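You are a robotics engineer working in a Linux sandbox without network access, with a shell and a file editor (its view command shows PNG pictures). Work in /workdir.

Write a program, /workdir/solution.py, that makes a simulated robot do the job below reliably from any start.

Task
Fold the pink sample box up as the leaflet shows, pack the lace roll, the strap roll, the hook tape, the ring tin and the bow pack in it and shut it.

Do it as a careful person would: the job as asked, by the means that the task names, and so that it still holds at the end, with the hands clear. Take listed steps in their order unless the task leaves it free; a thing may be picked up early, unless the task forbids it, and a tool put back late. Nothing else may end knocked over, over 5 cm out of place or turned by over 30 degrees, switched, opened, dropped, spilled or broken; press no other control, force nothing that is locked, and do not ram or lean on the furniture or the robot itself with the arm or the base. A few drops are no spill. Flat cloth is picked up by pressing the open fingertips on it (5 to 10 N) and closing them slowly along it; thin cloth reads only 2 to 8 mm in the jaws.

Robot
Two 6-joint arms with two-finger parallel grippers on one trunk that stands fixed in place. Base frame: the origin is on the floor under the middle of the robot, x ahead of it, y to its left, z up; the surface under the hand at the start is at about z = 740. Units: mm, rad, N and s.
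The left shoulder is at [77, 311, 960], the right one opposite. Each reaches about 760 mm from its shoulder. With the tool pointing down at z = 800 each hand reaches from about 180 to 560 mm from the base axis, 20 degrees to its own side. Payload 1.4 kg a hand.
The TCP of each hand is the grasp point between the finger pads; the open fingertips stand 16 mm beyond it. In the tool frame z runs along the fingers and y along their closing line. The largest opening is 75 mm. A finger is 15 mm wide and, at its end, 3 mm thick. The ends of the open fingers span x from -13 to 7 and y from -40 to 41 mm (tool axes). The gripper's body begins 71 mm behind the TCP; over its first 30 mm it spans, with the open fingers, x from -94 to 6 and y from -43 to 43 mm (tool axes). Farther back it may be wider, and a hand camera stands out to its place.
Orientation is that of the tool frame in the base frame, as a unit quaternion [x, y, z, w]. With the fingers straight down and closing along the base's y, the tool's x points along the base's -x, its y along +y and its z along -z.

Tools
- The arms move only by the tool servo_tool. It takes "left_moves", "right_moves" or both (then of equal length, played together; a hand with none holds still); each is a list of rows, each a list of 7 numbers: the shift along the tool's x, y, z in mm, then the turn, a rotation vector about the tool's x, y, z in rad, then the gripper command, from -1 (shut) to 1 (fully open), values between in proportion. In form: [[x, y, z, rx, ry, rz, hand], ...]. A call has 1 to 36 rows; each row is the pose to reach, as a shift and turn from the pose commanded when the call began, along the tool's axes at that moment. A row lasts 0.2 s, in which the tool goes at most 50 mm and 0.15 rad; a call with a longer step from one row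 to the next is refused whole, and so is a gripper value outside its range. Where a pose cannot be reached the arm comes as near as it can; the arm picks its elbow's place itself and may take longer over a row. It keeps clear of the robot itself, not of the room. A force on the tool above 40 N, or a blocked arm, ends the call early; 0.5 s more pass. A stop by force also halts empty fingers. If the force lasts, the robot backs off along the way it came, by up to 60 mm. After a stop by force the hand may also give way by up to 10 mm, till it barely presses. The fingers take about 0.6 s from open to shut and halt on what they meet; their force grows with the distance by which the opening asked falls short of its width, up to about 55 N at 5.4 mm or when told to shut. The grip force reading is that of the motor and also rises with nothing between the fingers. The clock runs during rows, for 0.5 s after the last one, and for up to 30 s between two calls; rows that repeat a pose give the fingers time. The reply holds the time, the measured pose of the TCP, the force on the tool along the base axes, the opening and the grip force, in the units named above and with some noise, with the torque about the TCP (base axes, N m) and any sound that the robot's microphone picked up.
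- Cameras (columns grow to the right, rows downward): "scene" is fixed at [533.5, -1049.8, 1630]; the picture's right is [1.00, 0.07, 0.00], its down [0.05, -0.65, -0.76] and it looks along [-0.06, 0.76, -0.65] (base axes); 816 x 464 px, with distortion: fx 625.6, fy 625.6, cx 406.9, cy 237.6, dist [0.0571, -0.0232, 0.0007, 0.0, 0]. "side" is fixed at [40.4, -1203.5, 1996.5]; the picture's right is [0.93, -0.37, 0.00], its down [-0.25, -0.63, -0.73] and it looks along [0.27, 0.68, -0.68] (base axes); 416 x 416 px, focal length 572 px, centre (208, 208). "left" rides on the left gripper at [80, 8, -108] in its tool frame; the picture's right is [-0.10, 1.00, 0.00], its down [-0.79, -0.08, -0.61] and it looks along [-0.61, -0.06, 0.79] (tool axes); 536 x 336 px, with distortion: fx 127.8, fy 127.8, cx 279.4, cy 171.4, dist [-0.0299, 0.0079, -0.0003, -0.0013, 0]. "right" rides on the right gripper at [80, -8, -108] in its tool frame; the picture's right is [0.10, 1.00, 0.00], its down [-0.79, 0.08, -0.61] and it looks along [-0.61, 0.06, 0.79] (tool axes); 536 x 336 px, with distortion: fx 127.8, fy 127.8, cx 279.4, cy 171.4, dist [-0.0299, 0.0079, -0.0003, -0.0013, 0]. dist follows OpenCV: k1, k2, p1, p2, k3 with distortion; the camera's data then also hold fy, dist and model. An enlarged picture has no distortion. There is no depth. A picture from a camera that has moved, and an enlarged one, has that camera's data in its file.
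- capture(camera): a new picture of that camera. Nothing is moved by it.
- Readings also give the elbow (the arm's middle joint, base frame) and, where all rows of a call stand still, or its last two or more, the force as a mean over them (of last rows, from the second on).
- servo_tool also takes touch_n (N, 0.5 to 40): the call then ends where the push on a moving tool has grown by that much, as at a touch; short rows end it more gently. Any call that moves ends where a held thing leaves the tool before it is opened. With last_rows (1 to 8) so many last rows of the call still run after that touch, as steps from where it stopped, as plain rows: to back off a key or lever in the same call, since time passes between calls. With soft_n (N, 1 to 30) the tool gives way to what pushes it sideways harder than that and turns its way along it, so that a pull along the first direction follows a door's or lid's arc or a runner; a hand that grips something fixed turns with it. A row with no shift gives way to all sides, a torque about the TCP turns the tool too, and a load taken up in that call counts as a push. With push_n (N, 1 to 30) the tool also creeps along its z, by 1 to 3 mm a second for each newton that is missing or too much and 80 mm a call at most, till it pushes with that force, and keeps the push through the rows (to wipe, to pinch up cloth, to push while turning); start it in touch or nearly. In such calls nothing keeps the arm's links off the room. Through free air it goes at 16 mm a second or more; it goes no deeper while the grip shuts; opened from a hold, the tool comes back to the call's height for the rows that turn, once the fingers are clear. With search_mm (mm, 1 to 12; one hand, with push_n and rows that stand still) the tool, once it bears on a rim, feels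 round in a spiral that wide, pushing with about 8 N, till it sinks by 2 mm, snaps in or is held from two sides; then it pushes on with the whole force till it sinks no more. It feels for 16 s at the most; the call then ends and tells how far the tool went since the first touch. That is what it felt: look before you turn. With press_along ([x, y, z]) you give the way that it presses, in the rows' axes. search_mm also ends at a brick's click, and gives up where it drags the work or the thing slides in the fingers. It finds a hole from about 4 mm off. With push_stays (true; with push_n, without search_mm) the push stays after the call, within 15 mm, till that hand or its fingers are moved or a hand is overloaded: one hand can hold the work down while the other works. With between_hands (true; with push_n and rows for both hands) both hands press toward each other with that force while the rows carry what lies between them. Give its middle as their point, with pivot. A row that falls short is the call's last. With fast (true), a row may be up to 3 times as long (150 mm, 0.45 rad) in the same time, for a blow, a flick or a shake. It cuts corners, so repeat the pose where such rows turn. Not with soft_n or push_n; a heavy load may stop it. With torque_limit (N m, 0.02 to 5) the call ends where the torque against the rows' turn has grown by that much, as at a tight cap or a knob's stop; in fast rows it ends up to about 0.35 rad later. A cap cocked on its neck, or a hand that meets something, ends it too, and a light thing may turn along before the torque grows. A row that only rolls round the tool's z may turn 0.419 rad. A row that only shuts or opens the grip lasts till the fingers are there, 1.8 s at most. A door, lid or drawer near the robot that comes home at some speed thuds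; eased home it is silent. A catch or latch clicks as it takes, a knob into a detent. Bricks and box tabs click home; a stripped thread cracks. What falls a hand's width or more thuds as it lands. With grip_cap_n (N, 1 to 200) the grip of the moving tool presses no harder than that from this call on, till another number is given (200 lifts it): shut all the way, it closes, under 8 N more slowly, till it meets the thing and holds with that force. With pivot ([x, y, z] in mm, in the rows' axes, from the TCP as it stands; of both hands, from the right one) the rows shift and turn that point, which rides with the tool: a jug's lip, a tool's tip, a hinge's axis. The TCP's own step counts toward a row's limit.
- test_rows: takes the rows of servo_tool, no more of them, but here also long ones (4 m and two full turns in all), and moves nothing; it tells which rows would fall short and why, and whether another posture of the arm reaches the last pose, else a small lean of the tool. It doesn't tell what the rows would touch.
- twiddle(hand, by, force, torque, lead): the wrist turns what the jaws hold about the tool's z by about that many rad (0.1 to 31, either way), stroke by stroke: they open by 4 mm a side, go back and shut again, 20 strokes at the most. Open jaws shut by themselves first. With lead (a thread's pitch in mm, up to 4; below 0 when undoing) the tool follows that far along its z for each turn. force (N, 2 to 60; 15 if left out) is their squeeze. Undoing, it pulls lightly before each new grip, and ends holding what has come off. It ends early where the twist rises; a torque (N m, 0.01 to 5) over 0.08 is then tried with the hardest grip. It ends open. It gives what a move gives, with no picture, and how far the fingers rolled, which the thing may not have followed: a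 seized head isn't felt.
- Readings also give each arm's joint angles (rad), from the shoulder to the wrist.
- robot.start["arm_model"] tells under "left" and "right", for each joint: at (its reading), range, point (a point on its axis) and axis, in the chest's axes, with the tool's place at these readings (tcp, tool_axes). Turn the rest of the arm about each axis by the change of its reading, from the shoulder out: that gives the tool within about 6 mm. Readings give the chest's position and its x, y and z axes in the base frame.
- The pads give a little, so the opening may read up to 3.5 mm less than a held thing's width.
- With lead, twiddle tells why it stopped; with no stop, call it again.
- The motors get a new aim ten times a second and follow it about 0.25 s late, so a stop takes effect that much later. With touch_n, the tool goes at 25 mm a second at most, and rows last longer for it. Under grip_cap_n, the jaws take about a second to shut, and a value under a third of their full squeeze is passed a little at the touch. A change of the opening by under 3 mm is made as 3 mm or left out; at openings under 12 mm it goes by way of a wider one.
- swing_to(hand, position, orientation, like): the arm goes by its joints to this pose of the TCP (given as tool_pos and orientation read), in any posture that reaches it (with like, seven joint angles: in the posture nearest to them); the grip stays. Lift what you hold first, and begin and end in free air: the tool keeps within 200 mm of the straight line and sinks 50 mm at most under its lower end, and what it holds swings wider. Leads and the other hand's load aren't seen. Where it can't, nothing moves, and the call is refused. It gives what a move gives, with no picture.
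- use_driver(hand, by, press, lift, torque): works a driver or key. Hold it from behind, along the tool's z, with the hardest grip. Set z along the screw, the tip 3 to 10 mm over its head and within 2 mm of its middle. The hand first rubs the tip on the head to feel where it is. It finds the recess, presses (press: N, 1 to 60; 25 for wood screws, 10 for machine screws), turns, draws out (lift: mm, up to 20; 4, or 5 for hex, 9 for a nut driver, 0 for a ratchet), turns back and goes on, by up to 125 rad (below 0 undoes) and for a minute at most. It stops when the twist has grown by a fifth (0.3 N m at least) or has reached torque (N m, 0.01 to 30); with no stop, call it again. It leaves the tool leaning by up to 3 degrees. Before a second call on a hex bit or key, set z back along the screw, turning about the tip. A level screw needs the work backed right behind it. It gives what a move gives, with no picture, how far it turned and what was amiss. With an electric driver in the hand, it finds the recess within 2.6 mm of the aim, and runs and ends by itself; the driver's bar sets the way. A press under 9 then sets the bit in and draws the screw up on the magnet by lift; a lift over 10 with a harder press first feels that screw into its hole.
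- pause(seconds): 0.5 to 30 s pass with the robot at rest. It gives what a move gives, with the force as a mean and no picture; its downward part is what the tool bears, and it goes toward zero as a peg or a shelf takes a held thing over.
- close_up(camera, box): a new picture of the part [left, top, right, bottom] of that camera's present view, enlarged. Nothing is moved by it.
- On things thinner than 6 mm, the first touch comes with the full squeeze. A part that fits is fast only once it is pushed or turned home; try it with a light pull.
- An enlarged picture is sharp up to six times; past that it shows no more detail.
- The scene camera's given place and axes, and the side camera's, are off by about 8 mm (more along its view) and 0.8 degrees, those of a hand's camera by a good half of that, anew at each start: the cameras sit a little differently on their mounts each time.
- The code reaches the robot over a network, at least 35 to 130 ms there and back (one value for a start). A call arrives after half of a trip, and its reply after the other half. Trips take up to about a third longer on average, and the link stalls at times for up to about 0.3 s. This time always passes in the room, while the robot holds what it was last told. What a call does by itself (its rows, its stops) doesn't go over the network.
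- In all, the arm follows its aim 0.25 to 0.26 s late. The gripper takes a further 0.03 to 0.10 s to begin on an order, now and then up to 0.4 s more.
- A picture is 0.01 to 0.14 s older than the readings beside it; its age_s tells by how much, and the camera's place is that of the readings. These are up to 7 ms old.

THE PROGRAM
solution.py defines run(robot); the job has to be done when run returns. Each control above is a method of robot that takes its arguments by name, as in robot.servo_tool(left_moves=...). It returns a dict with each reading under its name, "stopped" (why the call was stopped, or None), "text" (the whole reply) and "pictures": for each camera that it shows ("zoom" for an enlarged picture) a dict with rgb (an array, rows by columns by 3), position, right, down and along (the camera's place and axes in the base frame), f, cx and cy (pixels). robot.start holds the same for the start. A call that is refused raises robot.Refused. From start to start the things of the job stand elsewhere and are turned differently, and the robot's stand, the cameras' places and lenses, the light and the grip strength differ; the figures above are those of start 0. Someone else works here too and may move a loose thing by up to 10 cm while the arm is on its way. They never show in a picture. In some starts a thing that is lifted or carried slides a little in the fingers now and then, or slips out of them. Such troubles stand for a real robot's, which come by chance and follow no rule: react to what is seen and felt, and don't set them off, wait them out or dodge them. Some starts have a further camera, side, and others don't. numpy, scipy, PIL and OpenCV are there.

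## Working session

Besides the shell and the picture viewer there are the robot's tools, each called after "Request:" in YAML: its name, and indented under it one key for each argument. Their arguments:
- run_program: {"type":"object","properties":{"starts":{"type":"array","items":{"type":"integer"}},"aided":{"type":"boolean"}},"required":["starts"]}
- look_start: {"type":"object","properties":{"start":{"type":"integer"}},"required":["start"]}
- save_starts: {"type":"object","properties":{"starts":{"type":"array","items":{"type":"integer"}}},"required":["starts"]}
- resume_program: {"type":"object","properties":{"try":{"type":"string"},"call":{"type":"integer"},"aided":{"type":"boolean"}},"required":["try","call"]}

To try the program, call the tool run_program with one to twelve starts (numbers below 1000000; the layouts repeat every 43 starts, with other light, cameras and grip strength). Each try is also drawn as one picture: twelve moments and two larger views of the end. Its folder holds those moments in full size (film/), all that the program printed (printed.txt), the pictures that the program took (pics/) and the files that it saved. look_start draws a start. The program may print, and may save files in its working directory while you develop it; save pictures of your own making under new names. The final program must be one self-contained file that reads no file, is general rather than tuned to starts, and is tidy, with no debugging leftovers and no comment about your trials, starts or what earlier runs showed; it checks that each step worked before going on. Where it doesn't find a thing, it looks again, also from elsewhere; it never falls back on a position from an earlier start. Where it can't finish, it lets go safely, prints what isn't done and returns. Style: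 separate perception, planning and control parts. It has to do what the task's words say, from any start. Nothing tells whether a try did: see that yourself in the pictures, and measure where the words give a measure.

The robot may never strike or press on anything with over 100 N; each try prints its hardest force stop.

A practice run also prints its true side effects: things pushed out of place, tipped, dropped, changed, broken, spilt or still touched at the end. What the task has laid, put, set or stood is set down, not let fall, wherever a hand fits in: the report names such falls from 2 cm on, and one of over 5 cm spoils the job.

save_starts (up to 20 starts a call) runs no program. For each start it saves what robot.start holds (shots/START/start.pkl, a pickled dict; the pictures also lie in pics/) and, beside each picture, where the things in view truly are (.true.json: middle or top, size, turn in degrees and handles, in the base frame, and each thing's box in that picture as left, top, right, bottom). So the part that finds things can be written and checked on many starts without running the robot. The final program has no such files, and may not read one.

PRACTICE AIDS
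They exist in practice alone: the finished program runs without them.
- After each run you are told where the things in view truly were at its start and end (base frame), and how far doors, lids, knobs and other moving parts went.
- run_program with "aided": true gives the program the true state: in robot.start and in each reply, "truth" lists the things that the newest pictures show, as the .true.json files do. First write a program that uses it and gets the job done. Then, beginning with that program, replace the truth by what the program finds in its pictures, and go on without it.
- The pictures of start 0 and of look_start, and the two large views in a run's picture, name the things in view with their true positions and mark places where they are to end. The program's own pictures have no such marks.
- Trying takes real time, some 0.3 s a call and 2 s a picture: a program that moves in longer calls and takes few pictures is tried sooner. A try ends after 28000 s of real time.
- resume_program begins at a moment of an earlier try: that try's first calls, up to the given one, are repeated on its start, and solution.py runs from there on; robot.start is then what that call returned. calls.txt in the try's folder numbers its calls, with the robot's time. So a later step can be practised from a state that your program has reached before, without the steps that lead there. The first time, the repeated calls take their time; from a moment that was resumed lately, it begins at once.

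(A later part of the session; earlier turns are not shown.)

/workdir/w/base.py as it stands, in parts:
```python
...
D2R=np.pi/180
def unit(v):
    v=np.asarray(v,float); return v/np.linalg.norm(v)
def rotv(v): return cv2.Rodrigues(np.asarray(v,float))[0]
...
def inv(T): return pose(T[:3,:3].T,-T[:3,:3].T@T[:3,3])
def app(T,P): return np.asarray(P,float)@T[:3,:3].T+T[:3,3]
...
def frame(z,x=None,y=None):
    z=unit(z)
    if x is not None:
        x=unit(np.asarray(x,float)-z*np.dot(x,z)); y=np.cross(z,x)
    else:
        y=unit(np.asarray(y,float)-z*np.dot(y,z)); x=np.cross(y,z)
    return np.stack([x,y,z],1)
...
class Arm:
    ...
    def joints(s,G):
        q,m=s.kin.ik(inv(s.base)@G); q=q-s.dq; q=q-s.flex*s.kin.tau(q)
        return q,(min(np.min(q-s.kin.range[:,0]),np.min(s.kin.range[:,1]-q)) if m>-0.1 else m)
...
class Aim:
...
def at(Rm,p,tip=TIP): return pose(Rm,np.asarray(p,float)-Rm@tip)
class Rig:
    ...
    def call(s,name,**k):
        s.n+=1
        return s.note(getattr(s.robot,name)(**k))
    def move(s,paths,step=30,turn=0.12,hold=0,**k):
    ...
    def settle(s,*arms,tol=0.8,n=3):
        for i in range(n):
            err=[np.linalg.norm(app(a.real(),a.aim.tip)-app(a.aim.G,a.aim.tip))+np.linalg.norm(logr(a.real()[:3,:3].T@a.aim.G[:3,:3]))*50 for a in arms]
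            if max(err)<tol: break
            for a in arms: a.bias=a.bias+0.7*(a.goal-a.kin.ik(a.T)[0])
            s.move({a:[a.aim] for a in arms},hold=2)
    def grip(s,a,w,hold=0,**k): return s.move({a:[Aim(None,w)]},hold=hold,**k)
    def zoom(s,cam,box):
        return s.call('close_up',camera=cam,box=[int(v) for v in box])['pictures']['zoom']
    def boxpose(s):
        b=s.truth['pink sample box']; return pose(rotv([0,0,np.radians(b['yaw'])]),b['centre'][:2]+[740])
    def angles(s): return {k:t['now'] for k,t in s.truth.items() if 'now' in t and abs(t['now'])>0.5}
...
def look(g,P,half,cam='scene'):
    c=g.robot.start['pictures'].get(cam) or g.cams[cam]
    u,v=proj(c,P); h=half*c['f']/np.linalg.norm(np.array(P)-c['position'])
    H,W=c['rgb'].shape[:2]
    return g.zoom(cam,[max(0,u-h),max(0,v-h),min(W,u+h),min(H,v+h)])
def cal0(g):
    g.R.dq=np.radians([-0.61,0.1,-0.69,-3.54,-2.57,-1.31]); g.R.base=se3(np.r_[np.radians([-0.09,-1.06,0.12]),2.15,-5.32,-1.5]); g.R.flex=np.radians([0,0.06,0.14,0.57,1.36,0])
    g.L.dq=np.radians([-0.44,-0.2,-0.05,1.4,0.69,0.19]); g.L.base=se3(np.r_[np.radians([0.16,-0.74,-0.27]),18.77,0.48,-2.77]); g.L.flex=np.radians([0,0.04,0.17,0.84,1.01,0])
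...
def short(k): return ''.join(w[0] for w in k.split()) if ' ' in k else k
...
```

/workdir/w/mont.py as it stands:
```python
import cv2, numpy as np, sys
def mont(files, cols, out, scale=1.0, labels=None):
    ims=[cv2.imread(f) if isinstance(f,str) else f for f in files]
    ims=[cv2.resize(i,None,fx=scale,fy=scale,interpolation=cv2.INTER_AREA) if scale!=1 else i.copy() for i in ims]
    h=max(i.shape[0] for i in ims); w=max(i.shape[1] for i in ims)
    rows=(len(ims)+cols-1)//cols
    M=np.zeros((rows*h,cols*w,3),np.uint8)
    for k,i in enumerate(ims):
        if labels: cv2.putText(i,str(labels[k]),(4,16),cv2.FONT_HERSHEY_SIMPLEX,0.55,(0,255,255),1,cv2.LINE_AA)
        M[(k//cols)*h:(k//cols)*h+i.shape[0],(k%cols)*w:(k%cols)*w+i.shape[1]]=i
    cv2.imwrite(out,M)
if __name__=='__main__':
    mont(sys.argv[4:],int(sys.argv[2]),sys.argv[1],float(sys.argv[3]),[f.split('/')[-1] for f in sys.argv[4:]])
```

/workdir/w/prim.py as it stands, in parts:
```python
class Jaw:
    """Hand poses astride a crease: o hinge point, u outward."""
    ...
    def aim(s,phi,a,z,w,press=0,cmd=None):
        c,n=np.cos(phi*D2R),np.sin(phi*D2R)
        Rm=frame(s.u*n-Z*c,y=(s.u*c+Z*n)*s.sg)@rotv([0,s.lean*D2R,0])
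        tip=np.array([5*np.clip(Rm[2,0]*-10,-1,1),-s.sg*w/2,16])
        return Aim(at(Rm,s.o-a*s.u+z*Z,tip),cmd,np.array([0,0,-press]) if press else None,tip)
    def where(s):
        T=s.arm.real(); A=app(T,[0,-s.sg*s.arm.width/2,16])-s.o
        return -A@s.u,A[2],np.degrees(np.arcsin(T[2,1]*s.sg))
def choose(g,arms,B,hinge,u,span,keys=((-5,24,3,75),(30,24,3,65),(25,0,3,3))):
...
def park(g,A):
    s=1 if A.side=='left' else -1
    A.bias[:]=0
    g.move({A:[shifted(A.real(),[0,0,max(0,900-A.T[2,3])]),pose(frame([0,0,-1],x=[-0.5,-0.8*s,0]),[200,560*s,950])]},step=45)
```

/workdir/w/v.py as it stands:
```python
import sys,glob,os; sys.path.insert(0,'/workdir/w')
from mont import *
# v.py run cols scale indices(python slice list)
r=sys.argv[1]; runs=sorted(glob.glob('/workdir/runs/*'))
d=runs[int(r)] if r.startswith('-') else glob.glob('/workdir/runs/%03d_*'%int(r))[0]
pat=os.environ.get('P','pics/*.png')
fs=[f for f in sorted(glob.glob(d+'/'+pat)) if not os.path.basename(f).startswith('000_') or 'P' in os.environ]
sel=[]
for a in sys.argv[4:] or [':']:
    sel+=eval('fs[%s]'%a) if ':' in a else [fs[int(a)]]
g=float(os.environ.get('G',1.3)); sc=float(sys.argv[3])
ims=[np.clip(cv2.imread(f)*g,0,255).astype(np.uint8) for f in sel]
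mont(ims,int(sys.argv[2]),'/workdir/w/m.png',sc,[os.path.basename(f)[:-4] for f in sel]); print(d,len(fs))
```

Request:
run_program:
  starts: [0]
  aided: true

```text
start 0: the program ran to its end; ended at 134 s after 56 calls; force stops 0; side effects: none; picture: runs/016_start0/film.png
truly, at the start (base frame, mm): pink sample box middle [466.0, 69.0, 741.0], turned -167.0 degrees; lace roll middle [466.0, 343.0, 752.0], turned 137.0 degrees; pink sample box inside top [467.0, 67.0, 743.0], turned -167.0 degrees; strap roll middle [613.0, 293.0, 749.0], turned 169.0 degrees; hook tape middle [696.0, -281.0, 754.0], turned 41.0 degrees; ring tin middle [546.0, -323.0, 750.0], turned -33.0 degrees; bow pack middle [530.0, -407.0, 751.0], turned -65.0 degrees; pink sample box right lid wing middle [400.0, -158.0, 741.0], turned to 0.0 degrees (shut 90.0, open 0.0); pink sample box right back ear middle [368.0, -60.0, 741.0], turned to 0.0 degrees (shut 90.0, open 0.0); pink sample box lid middle [511.0, -130.0, 741.0], turned to 0.0 degrees (shut 90.0, open 0.0); pink sample box lid flap middle [532.0, -222.0, 741.0], turned to 0.0 degrees (shut 90.0, open 0.0); pink sample box back wall middle [489.0, -33.0, 741.0], turned to -0.0 degrees (shut 90.0, open 0.0); pink sample box right side middle [345.0, 41.0, 741.0], turned to 0.0 degrees (shut 90.0, open 0.0); pink sample box inner wall middle [432.0, 220.0, 741.0], turned to 0.0 degrees (shut 90.0, open 0.0); pink sample box left lid wing middle [623.0, -107.0, 741.0], turned to 0.0 degrees (shut 90.0, open 0.0); pink sample box wall top middle [438.0, 196.0, 741.0], turned to -0.0 degrees (shut 90.0, open 0.0)
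truly, at the end (base frame, mm): pink sample box middle [502.0, 53.0, 742.0], turned -175.0 degrees; lace roll middle [466.0, 343.0, 752.0], turned 137.0 degrees; pink sample box inside top [502.0, 51.0, 743.0], turned -175.0 degrees; strap roll middle [613.0, 293.0, 749.0], turned 169.0 degrees; hook tape middle [696.0, -281.0, 754.0], turned 41.0 degrees; ring tin middle [546.0, -323.0, 750.0], turned -33.0 degrees; bow pack middle [530.0, -407.0, 751.0], turned -65.0 degrees; pink sample box left front ear middle [617.0, 170.0, 742.0], turned to 0.4 degrees (shut 90.0, open 0.0); pink sample box left side middle [626.0, 63.0, 742.0], turned to 0.0 degrees (shut 90.0, open 0.0); pink sample box front wall middle [494.0, 157.0, 742.0], turned to 0.0 degrees (shut 90.0, open 0.0); pink sample box wall top middle [492.0, 183.0, 742.0], turned to -0.0 degrees (shut 90.0, open 0.0); pink sample box inner wall middle [490.0, 208.0, 742.0], turned to -0.0 degrees (shut 90.0, open 0.0); pink sample box left back ear middle [634.0, -40.0, 742.0], turned to 0.1 degrees (shut 90.0, open 0.0); pink sample box back wall middle [511.0, -51.0, 742.0], turned to -0.0 degrees (shut 90.0, open 0.0); pink sample box right front ear middle [370.0, 150.0, 747.0], turned to 0.0 degrees (shut 90.0, open 0.0); box leaflet middle [796.0, 85.0, 873.0], turned -85.0 degrees
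truly, parts that move: pink sample box right lid wing turns from 90 (shut) to 0 (open) degrees: 0 at the start, 0 to 0.1 on the way, 0.1 at the end; pink sample box right back ear turns from 90 (shut) to 0 (open) degrees: 0 at the start, 0 to 0 on the way, 0 at the end; pink sample box lid turns from 90 (shut) to 0 (open) degrees: 0 at the start, 0 to 0 on the way, 0 at the end; pink sample box lid flap turns from 90 (shut) to 0 (open) degrees: 0 at the start, 0 to 0 on the way, 0 at the end; pink sample box back wall turns from 90 (shut) to 0 (open) degrees: -0 at the start, -0 to -0 on the way, -0 at the end; pink sample box right side turns from 90 (shut) to 0 (open) degrees: 0 at the start, 0 to 44.5 on the way, 13.8 at the end; pink sample box inner wall turns from 90 (shut) to 0 (open) degrees: 0 at the start, 0 to 0 on the way, -0 at the end; pink sample box left lid wing turns from 90 (shut) to 0 (open) degrees: 0 at the start, 0 to 0 on the way, 0 at the end
ck [ 7.9 -1.2  0.8] F [-2.  2. 22.] w 71.7 0.4 {'rs': 11.0} [4. 0. 1.] -167.0 0
15 pinch2 [ 8.9 -1.   0.3] F [ 1.  0. 22.] w 62.1 12.8 {'rs': 10.9} [4. 0. 1.] -167.0 0
17 8 [11.4  0.2  7.8] F [ 2.  1. 23.] w 61.2 8.3 {'rs': 22.4} [4. 0. 1.] -167.0 0
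19 16 [12.1  0.3 15.7] F [ 1.  1. 23.] w 58.3 9.1 {'rs': 33.8} [4. 0. 1.] -167.0 0
21 24 [12.6  0.3 23.4] F [ 2.  1. 23.] w 55.0 6.8 {'rs': 44.5} [4. 0. 1.] -167.0 0
23 shut [ 1.6 11.8 23.7] F [ 3. -2.  1.] w 0.0 13.3 {'rs': 13.6} [-14.   1.   2.] -169.0 0
25 shut [ 0.8  8.1 24. ] F [ 2. -2.  1.] w 0.0 14.0 {'rs': 13.6} [-14.   1.   1.] -169.0 0
28 free [20.4 89.7  0.1] F [ 0. -2. -2.] w 40.0 0.1 {'rs': 13.6} [-27.   7.   2.] -173.0 0
choose left -1 10 40 -0.15
UNREACH left [0.2  1.36 0.23 1.5  1.37 1.89] [604.14 119.66 845.17]
35 pinch [26.1 -4.7 -0.7] F [ 2.  1. 24.] w 61.3 6.2 {'rs': 13.6} [-1.  0.  2.] -173.0 0
37 tilt [ 31.3 -11.3  11.2] F [ 8. -3. 32.] w 3.8 0.0 {'rs': 13.6} [-5. -0.  1.] -173.0 0
NOTE 38 ['stopped in row 5 (left hand): the arm was blocked (hand on something outside); the commanded pose is now the measured one']
NOTE 39 ['stopped in row 34 (left hand): the arm was blocked (hand on something outside); the commanded pose is now the measured one']
40 back [ 1.5 25.2  5.1] F [ 8. -3.  4.] w 72.3 0.0 {'rs': 13.7} [-8.  2.  2.] -174.0 0
NOTE 42 ['stopped in row 9 (left hand): the arm was blocked (hand on something outside); the commanded pose is now the measured one']
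43 pinch2 [-16.4   4.6   1.4] F [ 3. -1. 27.] w 0.0 9.1 {'rs': 13.7} [-14.   2.   1.] -175.0 0
NOTE 44 ['stopped in row 36 (left hand): the arm was blocked (hand on something outside); the commanded pose is now the measured one']
45 8 [-18.4   4.3   8.9] F [ 2. -2.  1.] w 0.0 9.5 {'rs': 13.7} [-17.   1.   2.] -176.0 0
NOTE 46 ['stopped in row 36 (left hand): the arm was blocked (hand on something outside); the commanded pose is now the measured one']
47 16 [-17.7   5.3  15.7] F [-1. -1.  0.] w 0.0 9.6 {'rs': 13.7} [-17.   2.   2.] -175.0 0
NOTE 48 ['stopped in row 36 (left hand): the arm was blocked (hand on something outside); the commanded pose is now the measured one']
49 24 [-14.2   6.2  21.9] F [-0. -1.  2.] w 0.0 9.5 {'rs': 13.7} [-15.   2.   2.] -175.0 0
51 shut [-34.3   3.7  21.9] F [ 6. -3.  4.] w 0.0 9.1 {'rs': 13.7} [-28.  12.   2.] -179.0 0
53 shut [-35.4   3.1  22.2] F [-2.  0.  4.] w 0.0 9.5 {'rs': 13.7} [-29.  13.   2.] -179.0 0
56 free [ 9.8 86.5  2.1] F [ 3.  0. -2.] w 40.0 0.0 {'rs': 13.8} [-6. 16.  2.] -175.0 0
```

```bash
cd /workdir; python3 w/v.py -1 5 0.45
```

```text
/workdir/runs/016_start0 20
```

View /workdir/w/m.png

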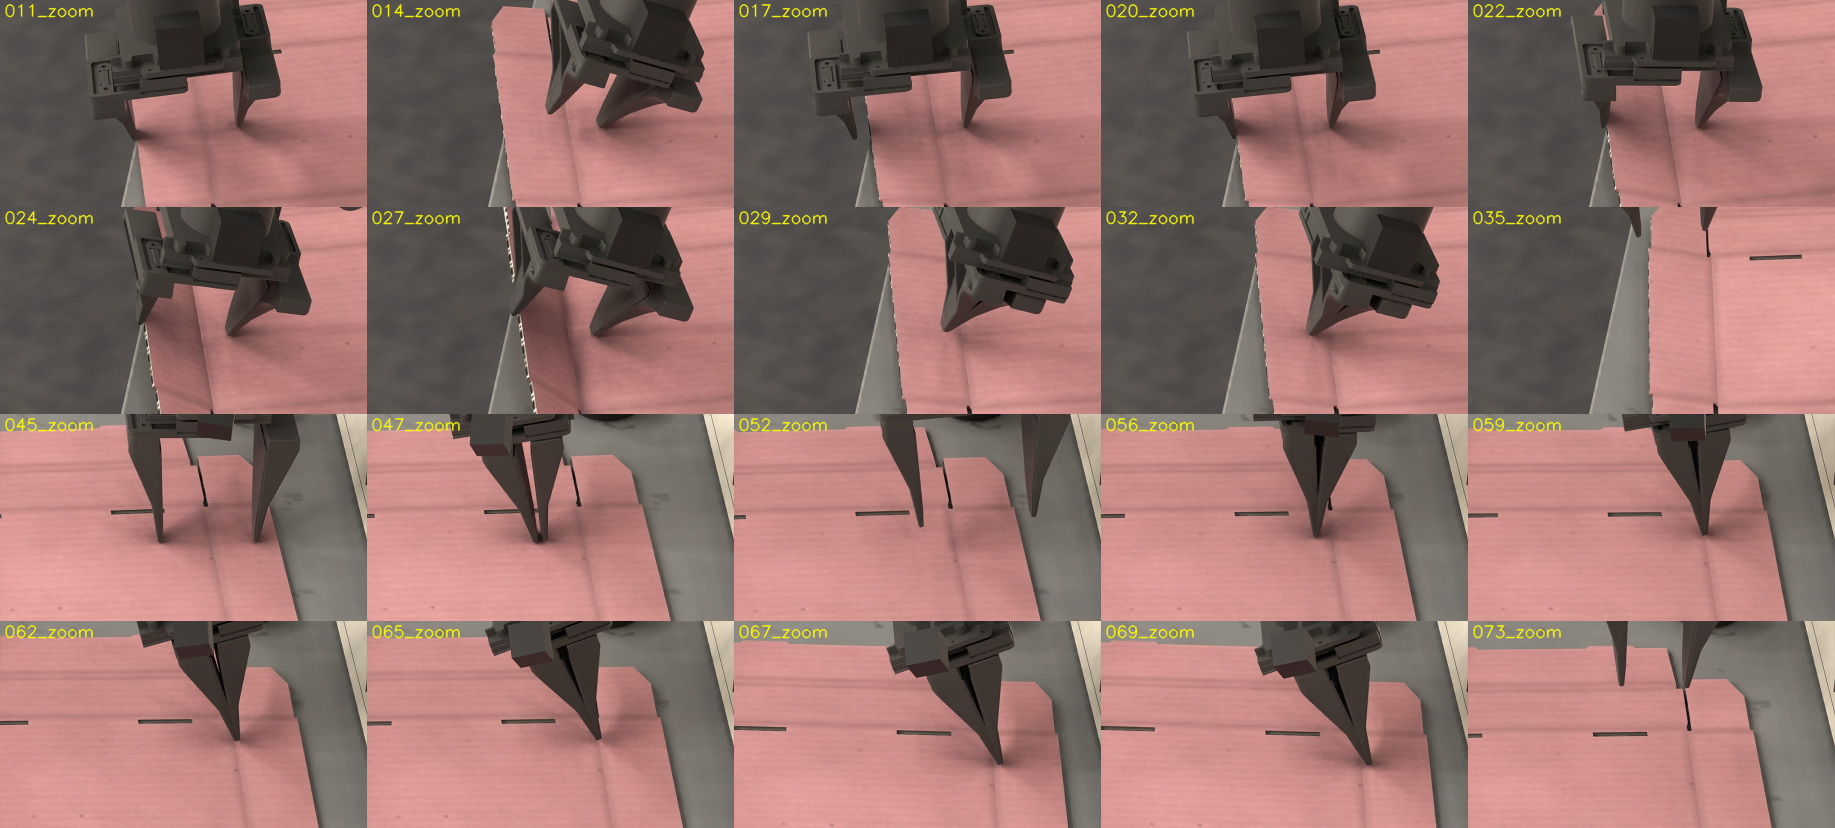

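```bash
cd /workdir; head -4 runs/016_start0/printed.txt; cat > w/e8.py <<'E'
def run(robot):
    g=Rig(robot); cal0(g); L,R=g.L,g.R
    park(g,R)
    B=g.boxpose(); u=np.array([1,0,0.]); j=choose(g,[L],B,u*101.5,u,(-40,0,40)); A=L
    def show(tag):
        look(g,j.o+Z*15,70); b=g.truth['pink sample box']
        print(g.n,tag,np.round(j.where(),1),'F',(B[:3,:3].T@L.F).round(),'w',L.width,L.ff,{short(k):v for k,v in g.angles().items()},app(inv(B),b['centre']).round(),b['yaw'],b['tilt'])
    a0=20; press=22; squeeze=11
    g.move({A:[j.aim(-2.2,a0,90,72,cmd=72),j.aim(-2.2,a0,10,72)]},hold=1); g.settle(A)
    g.move({A:[j.aim(-2.2,a0,2.8,72),j.aim(-2.2,a0,2.8,72,press)]},step=4,hold=1)
    g.grip(A,0,hold=4,grip_cap_n=squeeze); show('pinch')
    for top,back in ((22,-5),(26,-8),(26,-8),(26,0),(26,0)):
        w=A.width; a=j.where()[0]
        g.move({A:[j.aim(t,a,2.8,w-4*(t/28)**2,press) for t in np.linspace(0,top,4)]},step=12,turn=0.08,hold=0); show('tilt')
        if A.width<20: break
        w=A.width; a=j.where()[0]
        g.move({A:[j.aim(t,a,2.8,w,press) for t in (top-5,top-10)]+[j.aim(top-12,a,2.8,72,press,cmd=72)]},step=12,turn=0.08,hold=2); show('open')
        g.move({A:[j.aim(back+3*(back<-5),a,2.8,72,press)]},step=12,turn=0.08,hold=1)
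        g.move({A:[j.aim(-2,a,2.8,w+2,press,cmd=0)]},hold=5,step=4); show('pinch')
E
cat w/base.py w/prim.py w/e8.py > solution.py
```

```text
choose left -1 -10 0 0.37
8 pinch [13.5 -1.5 -0.9] F [-0.  1. 23.] w 67.2 10.4 {} [3. 0. 1.] -167.0 0
10 tilt [15.4  0.2 24.5] F [ 2. -2. 22.] w 34.2 0.0 {'rs': 11.0} [3. 0. 1.] -167.0 0
13 back [ 7.9 -1.2  0.8] F [-2.  2. 22.] w 71.7 0.4 {'rs': 11.0} [4. 0. 1.] -167.0 0
```

Request:
run_program:
  starts: [0]
  aided: true

```text
start 0: the program ran to its end; ended at 67 s after 43 calls; force stops 0; side effects: trim box is still touched; trim box right side is still touched; picture: runs/017_start0/film.png
truly, at the start (base frame, mm): pink sample box middle [466.0, 69.0, 741.0], turned -167.0 degrees; lace roll middle [466.0, 343.0, 752.0], turned 137.0 degrees; pink sample box inside top [467.0, 67.0, 743.0], turned -167.0 degrees; strap roll middle [613.0, 293.0, 749.0], turned 169.0 degrees; hook tape middle [696.0, -281.0, 754.0], turned 41.0 degrees; ring tin middle [546.0, -323.0, 750.0], turned -33.0 degrees; bow pack middle [530.0, -407.0, 751.0], turned -65.0 degrees; pink sample box right lid wing middle [400.0, -158.0, 741.0], turned to 0.0 degrees (shut 90.0, open 0.0); pink sample box right back ear middle [368.0, -60.0, 741.0], turned to 0.0 degrees (shut 90.0, open 0.0); pink sample box lid middle [511.0, -130.0, 741.0], turned to 0.0 degrees (shut 90.0, open 0.0); pink sample box lid flap middle [532.0, -222.0, 741.0], turned to 0.0 degrees (shut 90.0, open 0.0); pink sample box back wall middle [489.0, -33.0, 741.0], turned to -0.0 degrees (shut 90.0, open 0.0); pink sample box right side middle [345.0, 41.0, 741.0], turned to 0.0 degrees (shut 90.0, open 0.0); pink sample box inner wall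 middle [432.0, 220.0, 741.0], turned to 0.0 degrees (shut 90.0, open 0.0); pink sample box left lid wing middle [623.0, -107.0, 741.0], turned to 0.0 degrees (shut 90.0, open 0.0); pink sample box wall top middle [438.0, 196.0, 741.0], turned to -0.0 degrees (shut 90.0, open 0.0)
truly, at the end (base frame, mm): pink sample box middle [459.0, 68.0, 742.0], turned -167.0 degrees; lace roll middle [466.0, 343.0, 752.0], turned 137.0 degrees; pink sample box inside top [459.0, 66.0, 743.0], turned -167.0 degrees; strap roll middle [613.0, 293.0, 749.0], turned 169.0 degrees; hook tape middle [696.0, -281.0, 754.0], turned 41.0 degrees; ring tin middle [546.0, -323.0, 750.0], turned -33.0 degrees; bow pack middle [530.0, -407.0, 751.0], turned -65.0 degrees; pink sample box right side middle [339.0, 40.0, 750.0], turned to 23.1 degrees (shut 90.0, open 0.0); pink sample box right front ear middle [316.0, 144.0, 750.0], turned to 0.0 degrees (shut 90.0, open 0.0); pink sample box right back ear middle [363.0, -61.0, 750.0], turned to 0.0 degrees (shut 90.0, open 0.0); pink sample box front wall middle [435.0, 169.0, 742.0], turned to 0.1 degrees (shut 90.0, open 0.0); pink sample box back wall middle [482.0, -34.0, 742.0], turned to 0.0 degrees (shut 90.0, open 0.0); pink sample box wall top middle [429.0, 195.0, 742.0], turned to -0.0 degrees (shut 90.0, open 0.0); pink sample box inner wall middle [424.0, 219.0, 742.0], turned to -0.0 degrees (shut 90.0, open 0.0); pink sample box right lid wing middle [393.0, -159.0, 742.0], turned to 0.0 degrees (shut 90.0, open 0.0); pink sample box lid middle [504.0, -130.0, 742.0], turned to -0.0 degrees (shut 90.0, open 0.0)
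truly, parts that move: pink sample box right lid wing turns from 90 (shut) to 0 (open) degrees: 0 at the start, 0 to 0 on the way, 0 at the end; pink sample box right back ear turns from 90 (shut) to 0 (open) degrees: 0 at the start, 0 to 0 on the way, 0 at the end; pink sample box lid turns from 90 (shut) to 0 (open) degrees: 0 at the start, -0.1 to 0 on the way, -0 at the end; pink sample box lid flap turns from 90 (shut) to 0 (open) degrees: 0 at the start, 0 to 0 on the way, 0 at the end; pink sample box back wall turns from 90 (shut) to 0 (open) degrees: -0 at the start, -0 to -0 on the way, 0 at the end; pink sample box right side turns from 90 (shut) to 0 (open) degrees: 0 at the start, 0 to 53.4 on the way, 23.1 at the end; pink sample box inner wall turns from 90 (shut) to 0 (open) degrees: 0 at the start, 0 to 0 on the way, -0 at the end; pink sample box left lid wing turns from 90 (shut) to 0 (open) degrees: 0 at the start, 0 to 0 on the way, 0 at the end
choose left -1 -10 0 0.37
8 pinch [ 8.8 -1.5 -1.1] F [-1.  1. 22.] w 63.0 11.0 {} [ 2. -0.  1.] -167.0 0
10 tilt [15.1  0.3 19.4] F [ 4. -2. 23.] w 59.5 7.7 {'rs': 30.1} [ 2. -0.  1.] -167.0 0
12 open [10.9  0.2 10.5] F [-2.  3. 20.] w 71.8 0.0 {'rs': 10.3} [ 2. -0.  1.] -167.0 0
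15 pinch [ 7.7 -1.2 -0.9] F [ 1.  1. 22.] w 60.4 13.3 {'rs': 11.5} [4. 0. 1.] -167.0 0
17 tilt [13.2  0.6 23.6] F [-1.  2. 22.] w 54.4 7.7 {'rs': 46.2} [ 2. -0.  1.] -167.0 0
19 open [ 7.2  0.8 14.8] F [-2.  2. 20.] w 71.2 0.1 {'rs': 20.4} [ 2. -0.  1.] -167.0 0
22 pinch [ 2.6 -1.1 -0.5] F [ 1.  1. 22.] w 53.1 10.1 {'rs': 20.7} [4. 0. 1.] -167.0 0
24 tilt [ 7.1  0.6 23.7] F [ 3. -1. 22.] w 46.9 8.4 {'rs': 52.9} [4. 0. 1.] -167.0 0
26 open [ 2.4  0.9 14.7] F [-2.  2. 21.] w 71.7 0.1 {'rs': 23.3} [4. 0. 1.] -167.0 0
29 pinch [-2.4 -1.1 -0.3] F [ 1.  1. 22.] w 48.0 11.9 {'rs': 23.9} [ 5. -0.  1.] -167.0 0
31 tilt [ 1.3  0.2 23.9] F [ 2. -0. 23.] w 42.4 8.6 {'rs': 53.4} [ 5. -0.  1.] -167.0 0
33 open [-3.6  1.1 14.8] F [-1.  1. 21.] w 72.0 0.0 {'rs': 25.4} [ 5. -0.  1.] -167.0 0
36 pinch [-8.6 -0.9 -0.3] F [ 2.  2. 23.] w 42.9 11.7 {'rs': 25.7} [ 6. -0.  1.] -167.0 0
38 tilt [-4.6  0.5 23.7] F [ 2.  0. 23.] w 37.9 18.7 {'rs': 52.1} [ 6. -0.  1.] -167.0 0
40 open [-8.9  1.1 14.9] F [-2.  2. 21.] w 71.5 0.0 {'rs': 25.0} [ 6. -0.  2.] -167.0 0
43 pinch [-12.   -0.3  -0.7] F [ 2.  1. 23.] w 40.4 11.8 {'rs': 23.1} [ 7. -1.  2.] -167.0 0
```

```bash
cd /workdir; cat >> w/prim.py <<'E'
def pinch_lift(g,j,L,tops=(22,26),press=22,squeeze=11,show=lambda t:0):
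    A=j.arm; a0=66-L
    g.move({A:[j.aim(-2.2,a0,90,73,cmd=73),j.aim(-2.2,a0,10,73)]},hold=1); g.settle(A)
    g.move({A:[j.aim(-2.2,a0,2.8,73),j.aim(-2.2,a0,2.8,73,press)]},step=4,hold=1)
    g.grip(A,0,hold=4,grip_cap_n=squeeze); show('pinch')
    for i,top in enumerate(tops):
        if i:
            g.move({A:[j.aim(-2,a,2.8,72,press)]},step=12,turn=0.08,hold=1)
            g.move({A:[j.aim(-2,a,2.8,w+2,press,cmd=0)]},hold=5,step=4)
        w=A.width; a=j.where()[0]+2
        g.move({A:[j.aim(t,a,2.8,w-4*(t/28)**2,press) for t in np.linspace(0,top,4)]},step=12,turn=0.08,hold=0); show('tilt')
        w=A.width
        g.move({A:[j.aim(t,a,2.8,w,press) for t in (top-5,top-10)]+[j.aim(top-12,a,2.8,72,press,cmd=72)]},step=12,turn=0.08,hold=2)
    g.move({A:[j.aim(top-12,a,2.8,72,0),j.aim(0,a,50,72,0)]},step=12); show('free')
def holder(g,A,p,lean=25,yaw=0,press=20,w=75):
    d=unit((p-A.kin.o)*[1,1,0]); d=rotv([0,0,yaw*D2R])@d
    Rm=frame(d*np.sin(lean*D2R)-Z*np.cos(lean*D2R),x=-d); tip=np.array([5,0,16.])
    g.move({A:[Aim(at(Rm,p+Z*90,tip),w,tip=tip),Aim(at(Rm,p+Z*8,tip),tip=tip)]},hold=1); g.settle(A,tol=2)
    g.move({A:[Aim(at(Rm,p,tip),tip=tip),Aim(at(Rm,p,tip),F=-Z*press,tip=tip)]},step=5,hold=1)
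E
cat > w/e9.py <<'E'
def run(robot):
    g=Rig(robot); cal0(g); L,R=g.L,g.R
    park(g,R)
    B=g.boxpose(); u=np.array([1,0,0.]); j=choose(g,[L],B,u*101.5,u,(-40,)); A=L
    def show(tag):
        look(g,j.o+Z*15,100); b=g.truth['pink sample box']
        print(g.n,tag,np.round(j.where(),1),'F',(B[:3,:3].T@L.F).round(),'w',L.width,L.ff,{short(k):v for k,v in g.angles().items()},app(inv(B),b['centre']).round(),b['yaw'],b['tilt'])
    pinch_lift(g,j,45,show=show)
    B=g.boxpose(); j=Jaw(L,app(B,[101.5,-30,0]),B[:3,:3]@u,j.sg,-20)
    holder(g,R,app(B,[-60,30,2.8]),lean=30,yaw=15)
    def arc(th,r=33,f=0,phi=-10):
        c,s=np.cos(th*D2R),np.sin(th*D2R); a=j.aim(phi,-(r*c+5*s),1.4+r*s-3*c,0,cmd=0)
        a.F=f*(-j.u*s+Z*c); return a
    g.move({L:[j.aim(-10,-58,50,0,cmd=0),j.aim(-10,-56,5,0)]},hold=2,grip_cap_n=20); g.settle(L); show('ready')
    a=j.aim(-10,-44,5,0); a.F=-j.u*3; b=j.aim(-10,-38,18,0); b.F=-j.u*5+Z*2
    g.move({L:[a,b]},step=6,hold=1); show('scoop')
    last=45
    for top,wait in ((70,0),(90,0),(90,20),(90,0),(115,0),(140,0),(160,0),(175,0),(175,20)):
        g.move({L:[arc(t,f=4.5) for t in np.linspace(last,top,6)[1:]]},step=8,hold=1)
        if wait: g.call('pause',seconds=wait)
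        show('top %d'%top); last=max(30,top*0.5-15)
        g.move({L:[arc(t,f=0) for t in np.linspace(top,last,6)[1:]]},step=8,hold=1); show('   rest')
    g.call('pause',seconds=30); show('later')
E
cat w/base.py w/prim.py w/e9.py > solution.py
```

```text
(no output)
```

Request:
run_program:
  starts: [0]
  aided: true

```text
start 0: the program ran to its end; ended at 193 s after 68 calls; force stops 0; side effects: trim box is still touched; picture: runs/018_start0/film.png
truly, at the start (base frame, mm): pink sample box middle [466.0, 69.0, 741.0], turned -167.0 degrees; lace roll middle [466.0, 343.0, 752.0], turned 137.0 degrees; pink sample box inside top [467.0, 67.0, 743.0], turned -167.0 degrees; strap roll middle [613.0, 293.0, 749.0], turned 169.0 degrees; hook tape middle [696.0, -281.0, 754.0], turned 41.0 degrees; ring tin middle [546.0, -323.0, 750.0], turned -33.0 degrees; bow pack middle [530.0, -407.0, 751.0], turned -65.0 degrees; pink sample box right lid wing middle [400.0, -158.0, 741.0], turned to 0.0 degrees (shut 90.0, open 0.0); pink sample box right back ear middle [368.0, -60.0, 741.0], turned to 0.0 degrees (shut 90.0, open 0.0); pink sample box lid middle [511.0, -130.0, 741.0], turned to 0.0 degrees (shut 90.0, open 0.0); pink sample box lid flap middle [532.0, -222.0, 741.0], turned to 0.0 degrees (shut 90.0, open 0.0); pink sample box back wall middle [489.0, -33.0, 741.0], turned to -0.0 degrees (shut 90.0, open 0.0); pink sample box right side middle [345.0, 41.0, 741.0], turned to 0.0 degrees (shut 90.0, open 0.0); pink sample box inner wall middle [432.0, 220.0, 741.0], turned to 0.0 degrees (shut 90.0, open 0.0); pink sample box left lid wing middle [623.0, -107.0, 741.0], turned to 0.0 degrees (shut 90.0, open 0.0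); pink sample box wall top middle [438.0, 196.0, 741.0], turned to -0.0 degrees (shut 90.0, open 0.0)
truly, at the end (base frame, mm): pink sample box middle [492.0, 71.0, 741.0], turned -169.0 degrees; lace roll middle [466.0, 343.0, 752.0], turned 137.0 degrees; pink sample box inside top [492.0, 70.0, 743.0], turned -169.0 degrees; strap roll middle [613.0, 293.0, 749.0], turned 169.0 degrees; hook tape middle [696.0, -281.0, 754.0], turned 41.0 degrees; ring tin middle [546.0, -323.0, 750.0], turned -33.0 degrees; bow pack middle [530.0, -407.0, 751.0], turned -65.0 degrees; pink sample box right side middle [371.0, 47.0, 748.0], turned to 16.5 degrees (shut 90.0, open 0.0); pink sample box back wall middle [512.0, -31.0, 741.0], turned to -0.0 degrees (shut 90.0, open 0.0); pink sample box right front ear middle [350.0, 152.0, 748.0], turned to -0.0 degrees (shut 90.0, open 0.0); pink sample box left side middle [613.0, 96.0, 742.0], turned to 1.2 degrees (shut 90.0, open 0.0); pink sample box left back ear middle [634.0, -6.0, 742.0], turned to 0.0 degrees (shut 90.0, open 0.0); pink sample box front wall middle [471.0, 174.0, 741.0], turned to -0.0 degrees (shut 90.0, open 0.0); pink sample box right back ear middle [392.0, -55.0, 748.0], turned to -0.0 degrees (shut 90.0, open 0.0); pink sample box wall top middle [466.0, 199.0, 741.0], turned to 0.0 degrees (shut 90.0, open 0.0); pink sample box left front ear middle [592.0, 201.0, 742.0], turned to 0.0 degrees (shut 90.0, open 0.0)
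truly, parts that move: pink sample box right lid wing turns from 90 (shut) to 0 (open) degrees: 0 at the start, 0 to 0 on the way, 0 at the end; pink sample box right back ear turns from 90 (shut) to 0 (open) degrees: 0 at the start, 0 to 0 on the way, -0 at the end; pink sample box lid turns from 90 (shut) to 0 (open) degrees: 0 at the start, 0 to 0 on the way, 0 at the end; pink sample box lid flap turns from 90 (shut) to 0 (open) degrees: 0 at the start, 0 to 0 on the way, 0 at the end; pink sample box back wall turns from 90 (shut) to 0 (open) degrees: -0 at the start, -0 to 0.6 on the way, -0 at the end; pink sample box right side turns from 90 (shut) to 0 (open) degrees: 0 at the start, 0 to 54.2 on the way, 16.5 at the end; pink sample box inner wall turns from 90 (shut) to 0 (open) degrees: 0 at the start, 0 to 0 on the way, 0 at the end; pink sample box left lid wing turns from 90 (shut) to 0 (open) degrees: 0 at the start, 0 to 0 on the way, 0 at the end
s': 53.9} [ 1. -0.  1.] -167.0 0
16 free [16.2 51.9 -0.3] F [-2.  2.  0.] w 72.1 0.0 {'rs': 23.6} [ 1. -0.  2.] -167.0 0
NOTE 21 ['stopped in row 34 (right hand): the arm was blocked (hand on something outside); the commanded pose is now the measured one']
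26 ready [-59.8   3.9  -9.2] F [-2.  3. -2.] w 0.0 17.6 {'rs': 16.9} [ 3. -1.  1.] -166.0 0
28 scoop [-19.3  26.4 -13.9] F [ 2. -0. -2.] w 0.0 17.1 {'rs': 37.6, 'ls': 0.7} [-17.   4.   3.] -167.0 1
30 top 70 [ -6.3  35.8 -12. ] F [ 3. -2. -2.] w 0.0 16.8 {'bw': 0.6, 'rs': 41.9, 'ls': 2.2} [-27.   4.   6.] -168.0 2
32    rest [-35.5  15.   -8.9] F [-0. -1.  1.] w 0.0 16.5 {'rs': 23.0, 'ls': 1.3} [-28.   3.   1.] -169.0 0
34 top 90 [ 23.3  46.7 -15.9] F [ 3. -2.  0.] w 0.0 16.7 {'rs': 23.0, 'ls': 1.3} [-28.   3.   1.] -169.0 0
36    rest [-35.7  14.5  -9.3] F [-0. -0.  2.] w 0.0 17.0 {'rs': 23.0, 'ls': 1.3} [-28.   3.   1.] -169.0 0
39 top 90 [ 23.4  46.5 -16.1] F [ 1. -1.  0.] w 0.0 16.4 {'rs': 23.0, 'ls': 1.3} [-28.   3.   1.] -169.0 0
41    rest [-35.4  14.9  -9.2] F [-1.  0.  0.] w 0.0 16.7 {'rs': 23.0, 'ls': 1.3} [-27.   3.   1.] -169.0 0
43 top 90 [ 22.3  47.4 -15.9] F [ 2. -2.  1.] w 0.0 17.1 {'rs': 23.0, 'ls': 1.3} [-27.   3.   1.] -169.0 0
45    rest [-35.8  13.1  -9. ] F [-2.  1.  0.] w 0.0 17.2 {'rs': 23.0, 'ls': 1.3} [-27.   3.   1.] -169.0 0
47 top 115 [ 28.1  36.8 -14.4] F [ 2. -2.  2.] w 0.0 17.1 {'rs': 23.0, 'ls': 1.3} [-27.   3.   1.] -169.0 0
49    rest [-32.3  20.4  -9.2] F [-1. -1.  1.] w 0.0 16.9 {'rs': 23.0, 'ls': 1.3} [-27.   3.   1.] -169.0 0
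51 top 140 [ 28.6  21.6 -11.4] F [ 1. -0.  1.] w 0.0 17.3 {'rs': 23.0, 'ls': 1.3} [-27.   3.   1.] -169.0 0
53    rest [-27.7  25.5  -9.1] F [-2.  1. -0.] w 0.0 17.2 {'rs': 23.0, 'ls': 1.3} [-27.   3.   1.] -169.0 0
55 top 160 [24.5  7.8 -8.8] F [2. 0. 2.] w 0.0 16.7 {'rs': 21.3, 'ls': 1.3} [-27.   3.   1.] -169.0 0
57    rest [-22.6  29.7  -9.1] F [-0.  1.  0.] w 0.0 17.3 {'rs': 21.3, 'ls': 1.3} [-27.   3.   1.] -169.0 0
59 top 175 [22.2  6.1 -8.1] F [ 3. -2.  8.] w 0.0 16.6 {'rs': 14.7, 'ls': 1.3} [-27.   3.   2.] -169.0 0
61    rest [-18.4  31.7  -9.1] F [-1.  1. -1.] w 0.0 16.9 {'rs': 16.5, 'ls': 1.3} [-27.   3.   1.] -169.0 0
64 top 175 [22.7  5.8 -8.3] F [ 1. -1.  8.] w 0.0 17.0 {'rs': 15.5, 'ls': 1.2} [-27.   4.   2.] -169.0 0
66    rest [-18.8  30.9  -9. ] F [-0.  1. -0.] w 0.0 16.5 {'rs': 16.5, 'ls': 1.2} [-27.   4.   1.] -169.0 0
68 later [-19.2  31.   -9. ] F [-1.  1. -1.] w 0.0 16.8 {'rs': 16.5, 'ls': 1.2} [-27.   4.   1.] -169.0 0
```

```bash
cd /workdir; head -6 runs/018_start0/printed.txt; sed -n 17,24p runs/018_start0/calls.txt | cut -c1-300; python3 w/v.py -1 3 0.7 3:6
```

```text
choose left -1 -10 -40 0.44
6 pinch [15.1 -1.1 -1.8] F [-1.  1. 21.] w 66.9 14.1 {} [ 1. -0.  1.] -167.0 0
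8 tilt [22.8  0.4 19.4] F [ 1.  1. 23.] w 63.8 8.2 {'rs': 34.6} [ 1. -0.  1.] -167.0 0
13 tilt [18.8  1.  23.9] F [ 0.  1. 21.] w 55.0 8.1 {'rs': 53.9} [ 1. -0.  1.] -167.0 0
16 free [16.2 51.9 -0.3] F [-2.  2.  0.] w 72.1 0.0 {'rs': 23.6} [ 1. -0.  2.] -167.0 0
NOTE 21 ['stopped in row 34 (right hand): the arm was blocked (hand on something outside); the commanded pose is now the measured one']
17 41.4 s servo_tool
18 42.5 s servo_tool
19 43.7 s servo_tool
20 44.8 s servo_tool
21 52.7 s servo_tool
22 55.8 s servo_tool
23 57.0 s servo_tool
24 58.1 s servo_tool
/workdir/runs/018_start0 25
```

View /workdir/w/m.png

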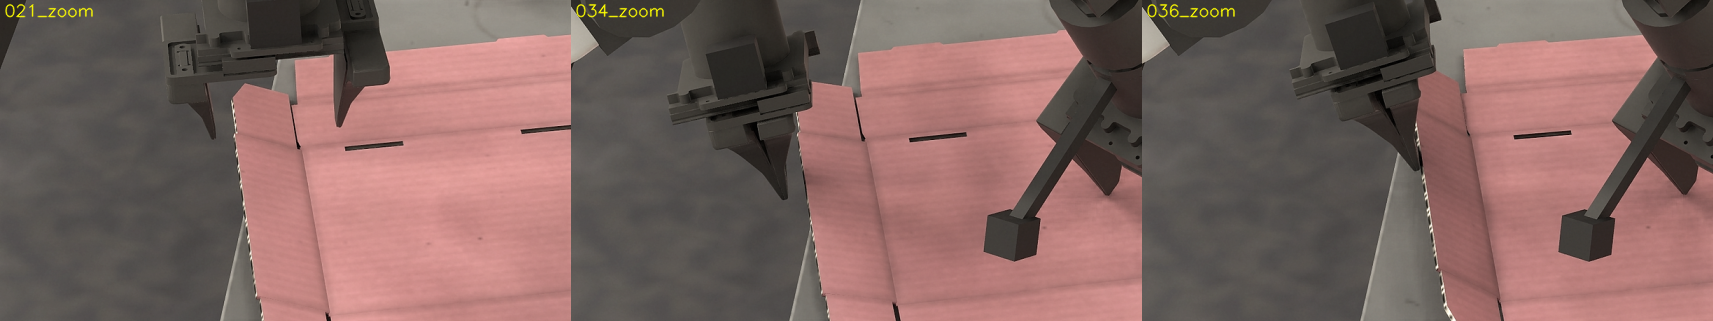

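```bash
cd /workdir; cat > w/e9.py <<'E'
def run(robot):
    g=Rig(robot); cal0(g); L,R=g.L,g.R
    park(g,R)
    B=g.boxpose(); u=np.array([1,0,0.]); j=choose(g,[L],B,u*101.5,u,(-40,)); A=L
    def show(tag):
        g.zoom('scene',[330,130,480,280]); b=g.truth['pink sample box']; A=j.arm
        print(g.n,tag,np.round(j.where(),1),'F',(B[:3,:3].T@A.F).round(),{short(k):v for k,v in g.angles().items()},app(inv(B),b['centre']).round(),b['yaw'])
    pinch_lift(g,j,45,show=show)
    B=g.boxpose(); j=Jaw(R,app(B,[101.5,20,0]),B[:3,:3]@u,1,0)
    j=max([Jaw(R,j.o,j.u,sg,ln) for sg in (1,-1) for ln in (-10,0,10)],key=lambda j:min(R.joints(j.aim(-10,a,20,0).G)[1] for a in (-60,40)))
    print(j.sg,j.lean)
    holder(g,L,app(B,[-55,-25,2.8]),lean=10,yaw=0)
    def arc(th,r=33,f=0,phi=-10):
        c,s=np.cos(th*D2R),np.sin(th*D2R); a=j.aim(phi,-(r*c+5*s),1.4+r*s-3*c,0,cmd=0)
        a.F=f*(-j.u*s+Z*c); return a
    g.move({R:[j.aim(-10,-62,80,0,cmd=0)]},hold=0,grip_cap_n=20)
    g.move({R:[j.aim(-10,-60,30,0,cmd=0),j.aim(-10,-58,5,0)]},hold=2,step=10); g.settle(R); show('ready')
    a=j.aim(-10,-44,5,0); a.F=-j.u*3; b=j.aim(-10,-38,18,0); b.F=-j.u*5+Z*2
    g.move({R:[a,b]},step=6,hold=1); show('scoop')
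    last=45
    for top,wait in ((70,0),(90,0),(90,20),(90,0),(115,0),(140,0),(160,0),(175,0),(175,20)):
        g.move({R:[arc(t,f=4) for t in np.linspace(last,top,6)[1:]]},step=8,hold=1)
        if wait: g.call('pause',seconds=wait)
        show('top %d'%top); last=max(30,top*0.5-15)
        g.move({R:[arc(t,f=0) for t in np.linspace(top,last,6)[1:]]},step=8,hold=1); show('   rest')
    g.call('pause',seconds=30); show('later')
E
cat w/base.py w/prim.py w/e9.py > solution.py
```

```text
(no output)
```

Request:
resume_program:
  try: "018_start0"
  call: 1
  aided: true

```text
start 0: the program ran to its end; ended at 167 s after 68 calls; force stops 0; side effects: trim box is still touched; picture: runs/019_start0/film.png
truly, at the start (base frame, mm): pink sample box middle [466.0, 69.0, 741.0], turned -167.0 degrees; lace roll middle [466.0, 343.0, 752.0], turned 137.0 degrees; pink sample box inside top [467.0, 67.0, 743.0], turned -167.0 degrees; strap roll middle [613.0, 293.0, 749.0], turned 169.0 degrees; hook tape middle [696.0, -281.0, 754.0], turned 41.0 degrees; ring tin middle [546.0, -323.0, 750.0], turned -33.0 degrees; bow pack middle [530.0, -407.0, 751.0], turned -65.0 degrees; pink sample box right lid wing middle [400.0, -158.0, 741.0], turned to 0.0 degrees (shut 90.0, open 0.0); pink sample box right back ear middle [368.0, -60.0, 741.0], turned to 0.0 degrees (shut 90.0, open 0.0); pink sample box lid middle [511.0, -130.0, 741.0], turned to 0.0 degrees (shut 90.0, open 0.0); pink sample box lid flap middle [532.0, -222.0, 741.0], turned to 0.0 degrees (shut 90.0, open 0.0); pink sample box back wall middle [489.0, -33.0, 741.0], turned to -0.0 degrees (shut 90.0, open 0.0); pink sample box right side middle [345.0, 41.0, 741.0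], turned to 0.0 degrees (shut 90.0, open 0.0); pink sample box inner wall middle [432.0, 220.0, 741.0], turned to 0.0 degrees (shut 90.0, open 0.0); pink sample box left lid wing middle [623.0, -107.0, 741.0], turned to 0.0 degrees (shut 90.0, open 0.0); pink sample box wall top middle [438.0, 196.0, 741.0], turned to -0.0 degrees (shut 90.0, open 0.0)
truly, at the end (base frame, mm): pink sample box middle [465.0, 69.0, 741.0], turned -167.0 degrees; lace roll middle [466.0, 343.0, 752.0], turned 137.0 degrees; pink sample box inside top [466.0, 67.0, 743.0], turned -167.0 degrees; strap roll middle [613.0, 293.0, 749.0], turned 169.0 degrees; hook tape middle [696.0, -281.0, 754.0], turned 41.0 degrees; ring tin middle [546.0, -323.0, 750.0], turned -33.0 degrees; bow pack middle [530.0, -407.0, 751.0], turned -65.0 degrees; pink sample box right side middle [357.0, 44.0, 762.0], turned to 65.1 degrees (shut 90.0, open 0.0); pink sample box left side middle [586.0, 97.0, 741.0], turned to 0.0 degrees (shut 90.0, open 0.0); pink sample box front wall middle [442.0, 171.0, 742.0], turned to 0.0 degrees (shut 90.0, open 0.0); pink sample box left front ear middle [562.0, 201.0, 742.0], turned to 0.0 degrees (shut 90.0, open 0.0); pink sample box right back ear middle [381.0, -57.0, 762.0], turned to 0.0 degrees (shut 90.0, open 0.0); pink sample box wall top middle [436.0, 196.0, 742.0], turned to -0.0 degrees (shut 90.0, open 0.0); pink sample box back wall middle [489.0, -33.0, 741.0], turned to 0.0 degrees (shut 90.0, open 0.0); pink sample box right front ear middle [333.0, 148.0, 762.0], turned to 0.0 degrees (shut 90.0, open 0.0); pink sample box inner wall middle [430.0, 220.0, 742.0], turned to -0.0 degrees (shut 90.0, open 0.0)
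truly, parts that move: pink sample box right lid wing turns from 90 (shut) to 0 (open) degrees: 0 at the start, 0 to 0 on the way, 0 at the end; pink sample box right back ear turns from 90 (shut) to 0 (open) degrees: 0 at the start, 0 to 0 on the way, 0 at the end; pink sample box lid turns from 90 (shut) to 0 (open) degrees: 0 at the start, 0 to 0 on the way, 0 at the end; pink sample box lid flap turns from 90 (shut) to 0 (open) degrees: 0 at the start, 0 to 0 on the way, 0 at the end; pink sample box back wall turns from 90 (shut) to 0 (open) degrees: -0 at the start, -0 to -0 on the way, 0 at the end; pink sample box right side turns from 90 (shut) to 0 (open) degrees: 0 at the start, 0 to 106.6 on the way, 65.1 at the end; pink sample box inner wall turns from 90 (shut) to 0 (open) degrees: 0 at the start, 0 to 0 on the way, -0 at the end; pink sample box left lid wing turns from 90 (shut) to 0 (open) degrees: 0 at the start, 0 to 0 on the way, 0 at the end
rs': 92.9} [ 0. -0.  1.] -167.0
45    rest [-31.9  17.2  -9.7] F [2. 2. 1.] {'rs': 53.3} [ 0. -0.  1.] -167.0
NOTE 46 ['right hand out of reach, approached as far as the arm can: row 12 (row 12: the arm would meet the other arm; short by 5.0 mm and 0.017 rad)']
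47 top 115 [  0.8  36.3 -10.6] F [4. 1. 2.] {'rs': 95.2} [ 0. -0.  1.] -167.0
NOTE 48 ['right hand out of reach, approached as far as the arm can: row 1 (row 1: the arm would meet the other arm; short by 4.0 mm and 0.017 rad)']
49    rest [  0.8  36.4 -10.6] F [6. 0. 1.] {'rs': 95.2} [ 0. -0.  1.] -167.0
NOTE 50 ['right hand out of reach, approached as far as the arm can: row 5 (row 5: the arm would meet the other arm; short by 6.0 mm and 0.0 rad)']
51 top 140 [  8.8  39.6 -15.2] F [ 4. -1. -1.] {'rs': 106.2} [ 0. -0.  1.] -167.0
NOTE 52 ['right hand out of reach, approached as far as the arm can: row 1 (row 1: the arm would meet the other arm; short by 8.0 mm and 0.105 rad)']
53    rest [  8.9  39.6 -15.2] F [ 5. -1. -2.] {'rs': 106.2} [ 0. -0.  1.] -167.0
NOTE 54 ['right hand out of reach, approached as far as the arm can: row 1 (row 1: the arm would meet the other arm; short by 10.0 mm and 0.017 rad)']
55 top 160 [  9.   39.7 -15.2] F [ 5. -1. -2.] {'rs': 106.3} [ 0. -0.  1.] -167.0
NOTE 56 ['right hand out of reach, approached as far as the arm can: row 1 (row 1: the arm would meet the other arm; short by 8.0 mm and 0.035 rad)']
57    rest [  9.   39.7 -15.2] F [ 5. -0. -2.] {'rs': 106.3} [ 0. -0.  1.] -167.0
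NOTE 58 ['right hand out of reach, approached as far as the arm can: row 1 (row 1: the arm would meet the other arm; short by 8.0 mm and 0.017 rad)']
59 top 175 [  9.1  39.8 -15.2] F [ 5. -1. -3.] {'rs': 106.4} [ 0. -0.  1.] -167.0
NOTE 60 ['right hand out of reach, approached as far as the arm can: row 1 (row 1: the arm would meet the other arm; short by 7.0 mm and 0.035 rad)']
61    rest [  9.2  39.9 -15.3] F [ 5. -0. -2.] {'rs': 106.5} [ 0. -0.  1.] -167.0
NOTE 62 ['right hand out of reach, approached as far as the arm can: row 1 (row 1: the arm would meet the other arm; short by 7.0 mm and 0.017 rad)']
64 top 175 [ 36.6  53.  -20.9] F [ 3.  0. -2.] {'rs': 65.1} [-1.  0.  1.] -167.0
NOTE 65 ['right hand out of reach, approached as far as the arm can: row 1 (row 1: the arm would meet the other arm; short by 8.0 mm and 0.035 rad)']
66    rest [ 36.6  53.1 -20.9] F [ 1. -0. -1.] {'rs': 65.1} [-1.  0.  1.] -167.0
68 later [ 39.7  56.6 -21.4] F [ 0. -0. -1.] {'rs': 65.1} [ 0. -0.  1.] -167.0
```

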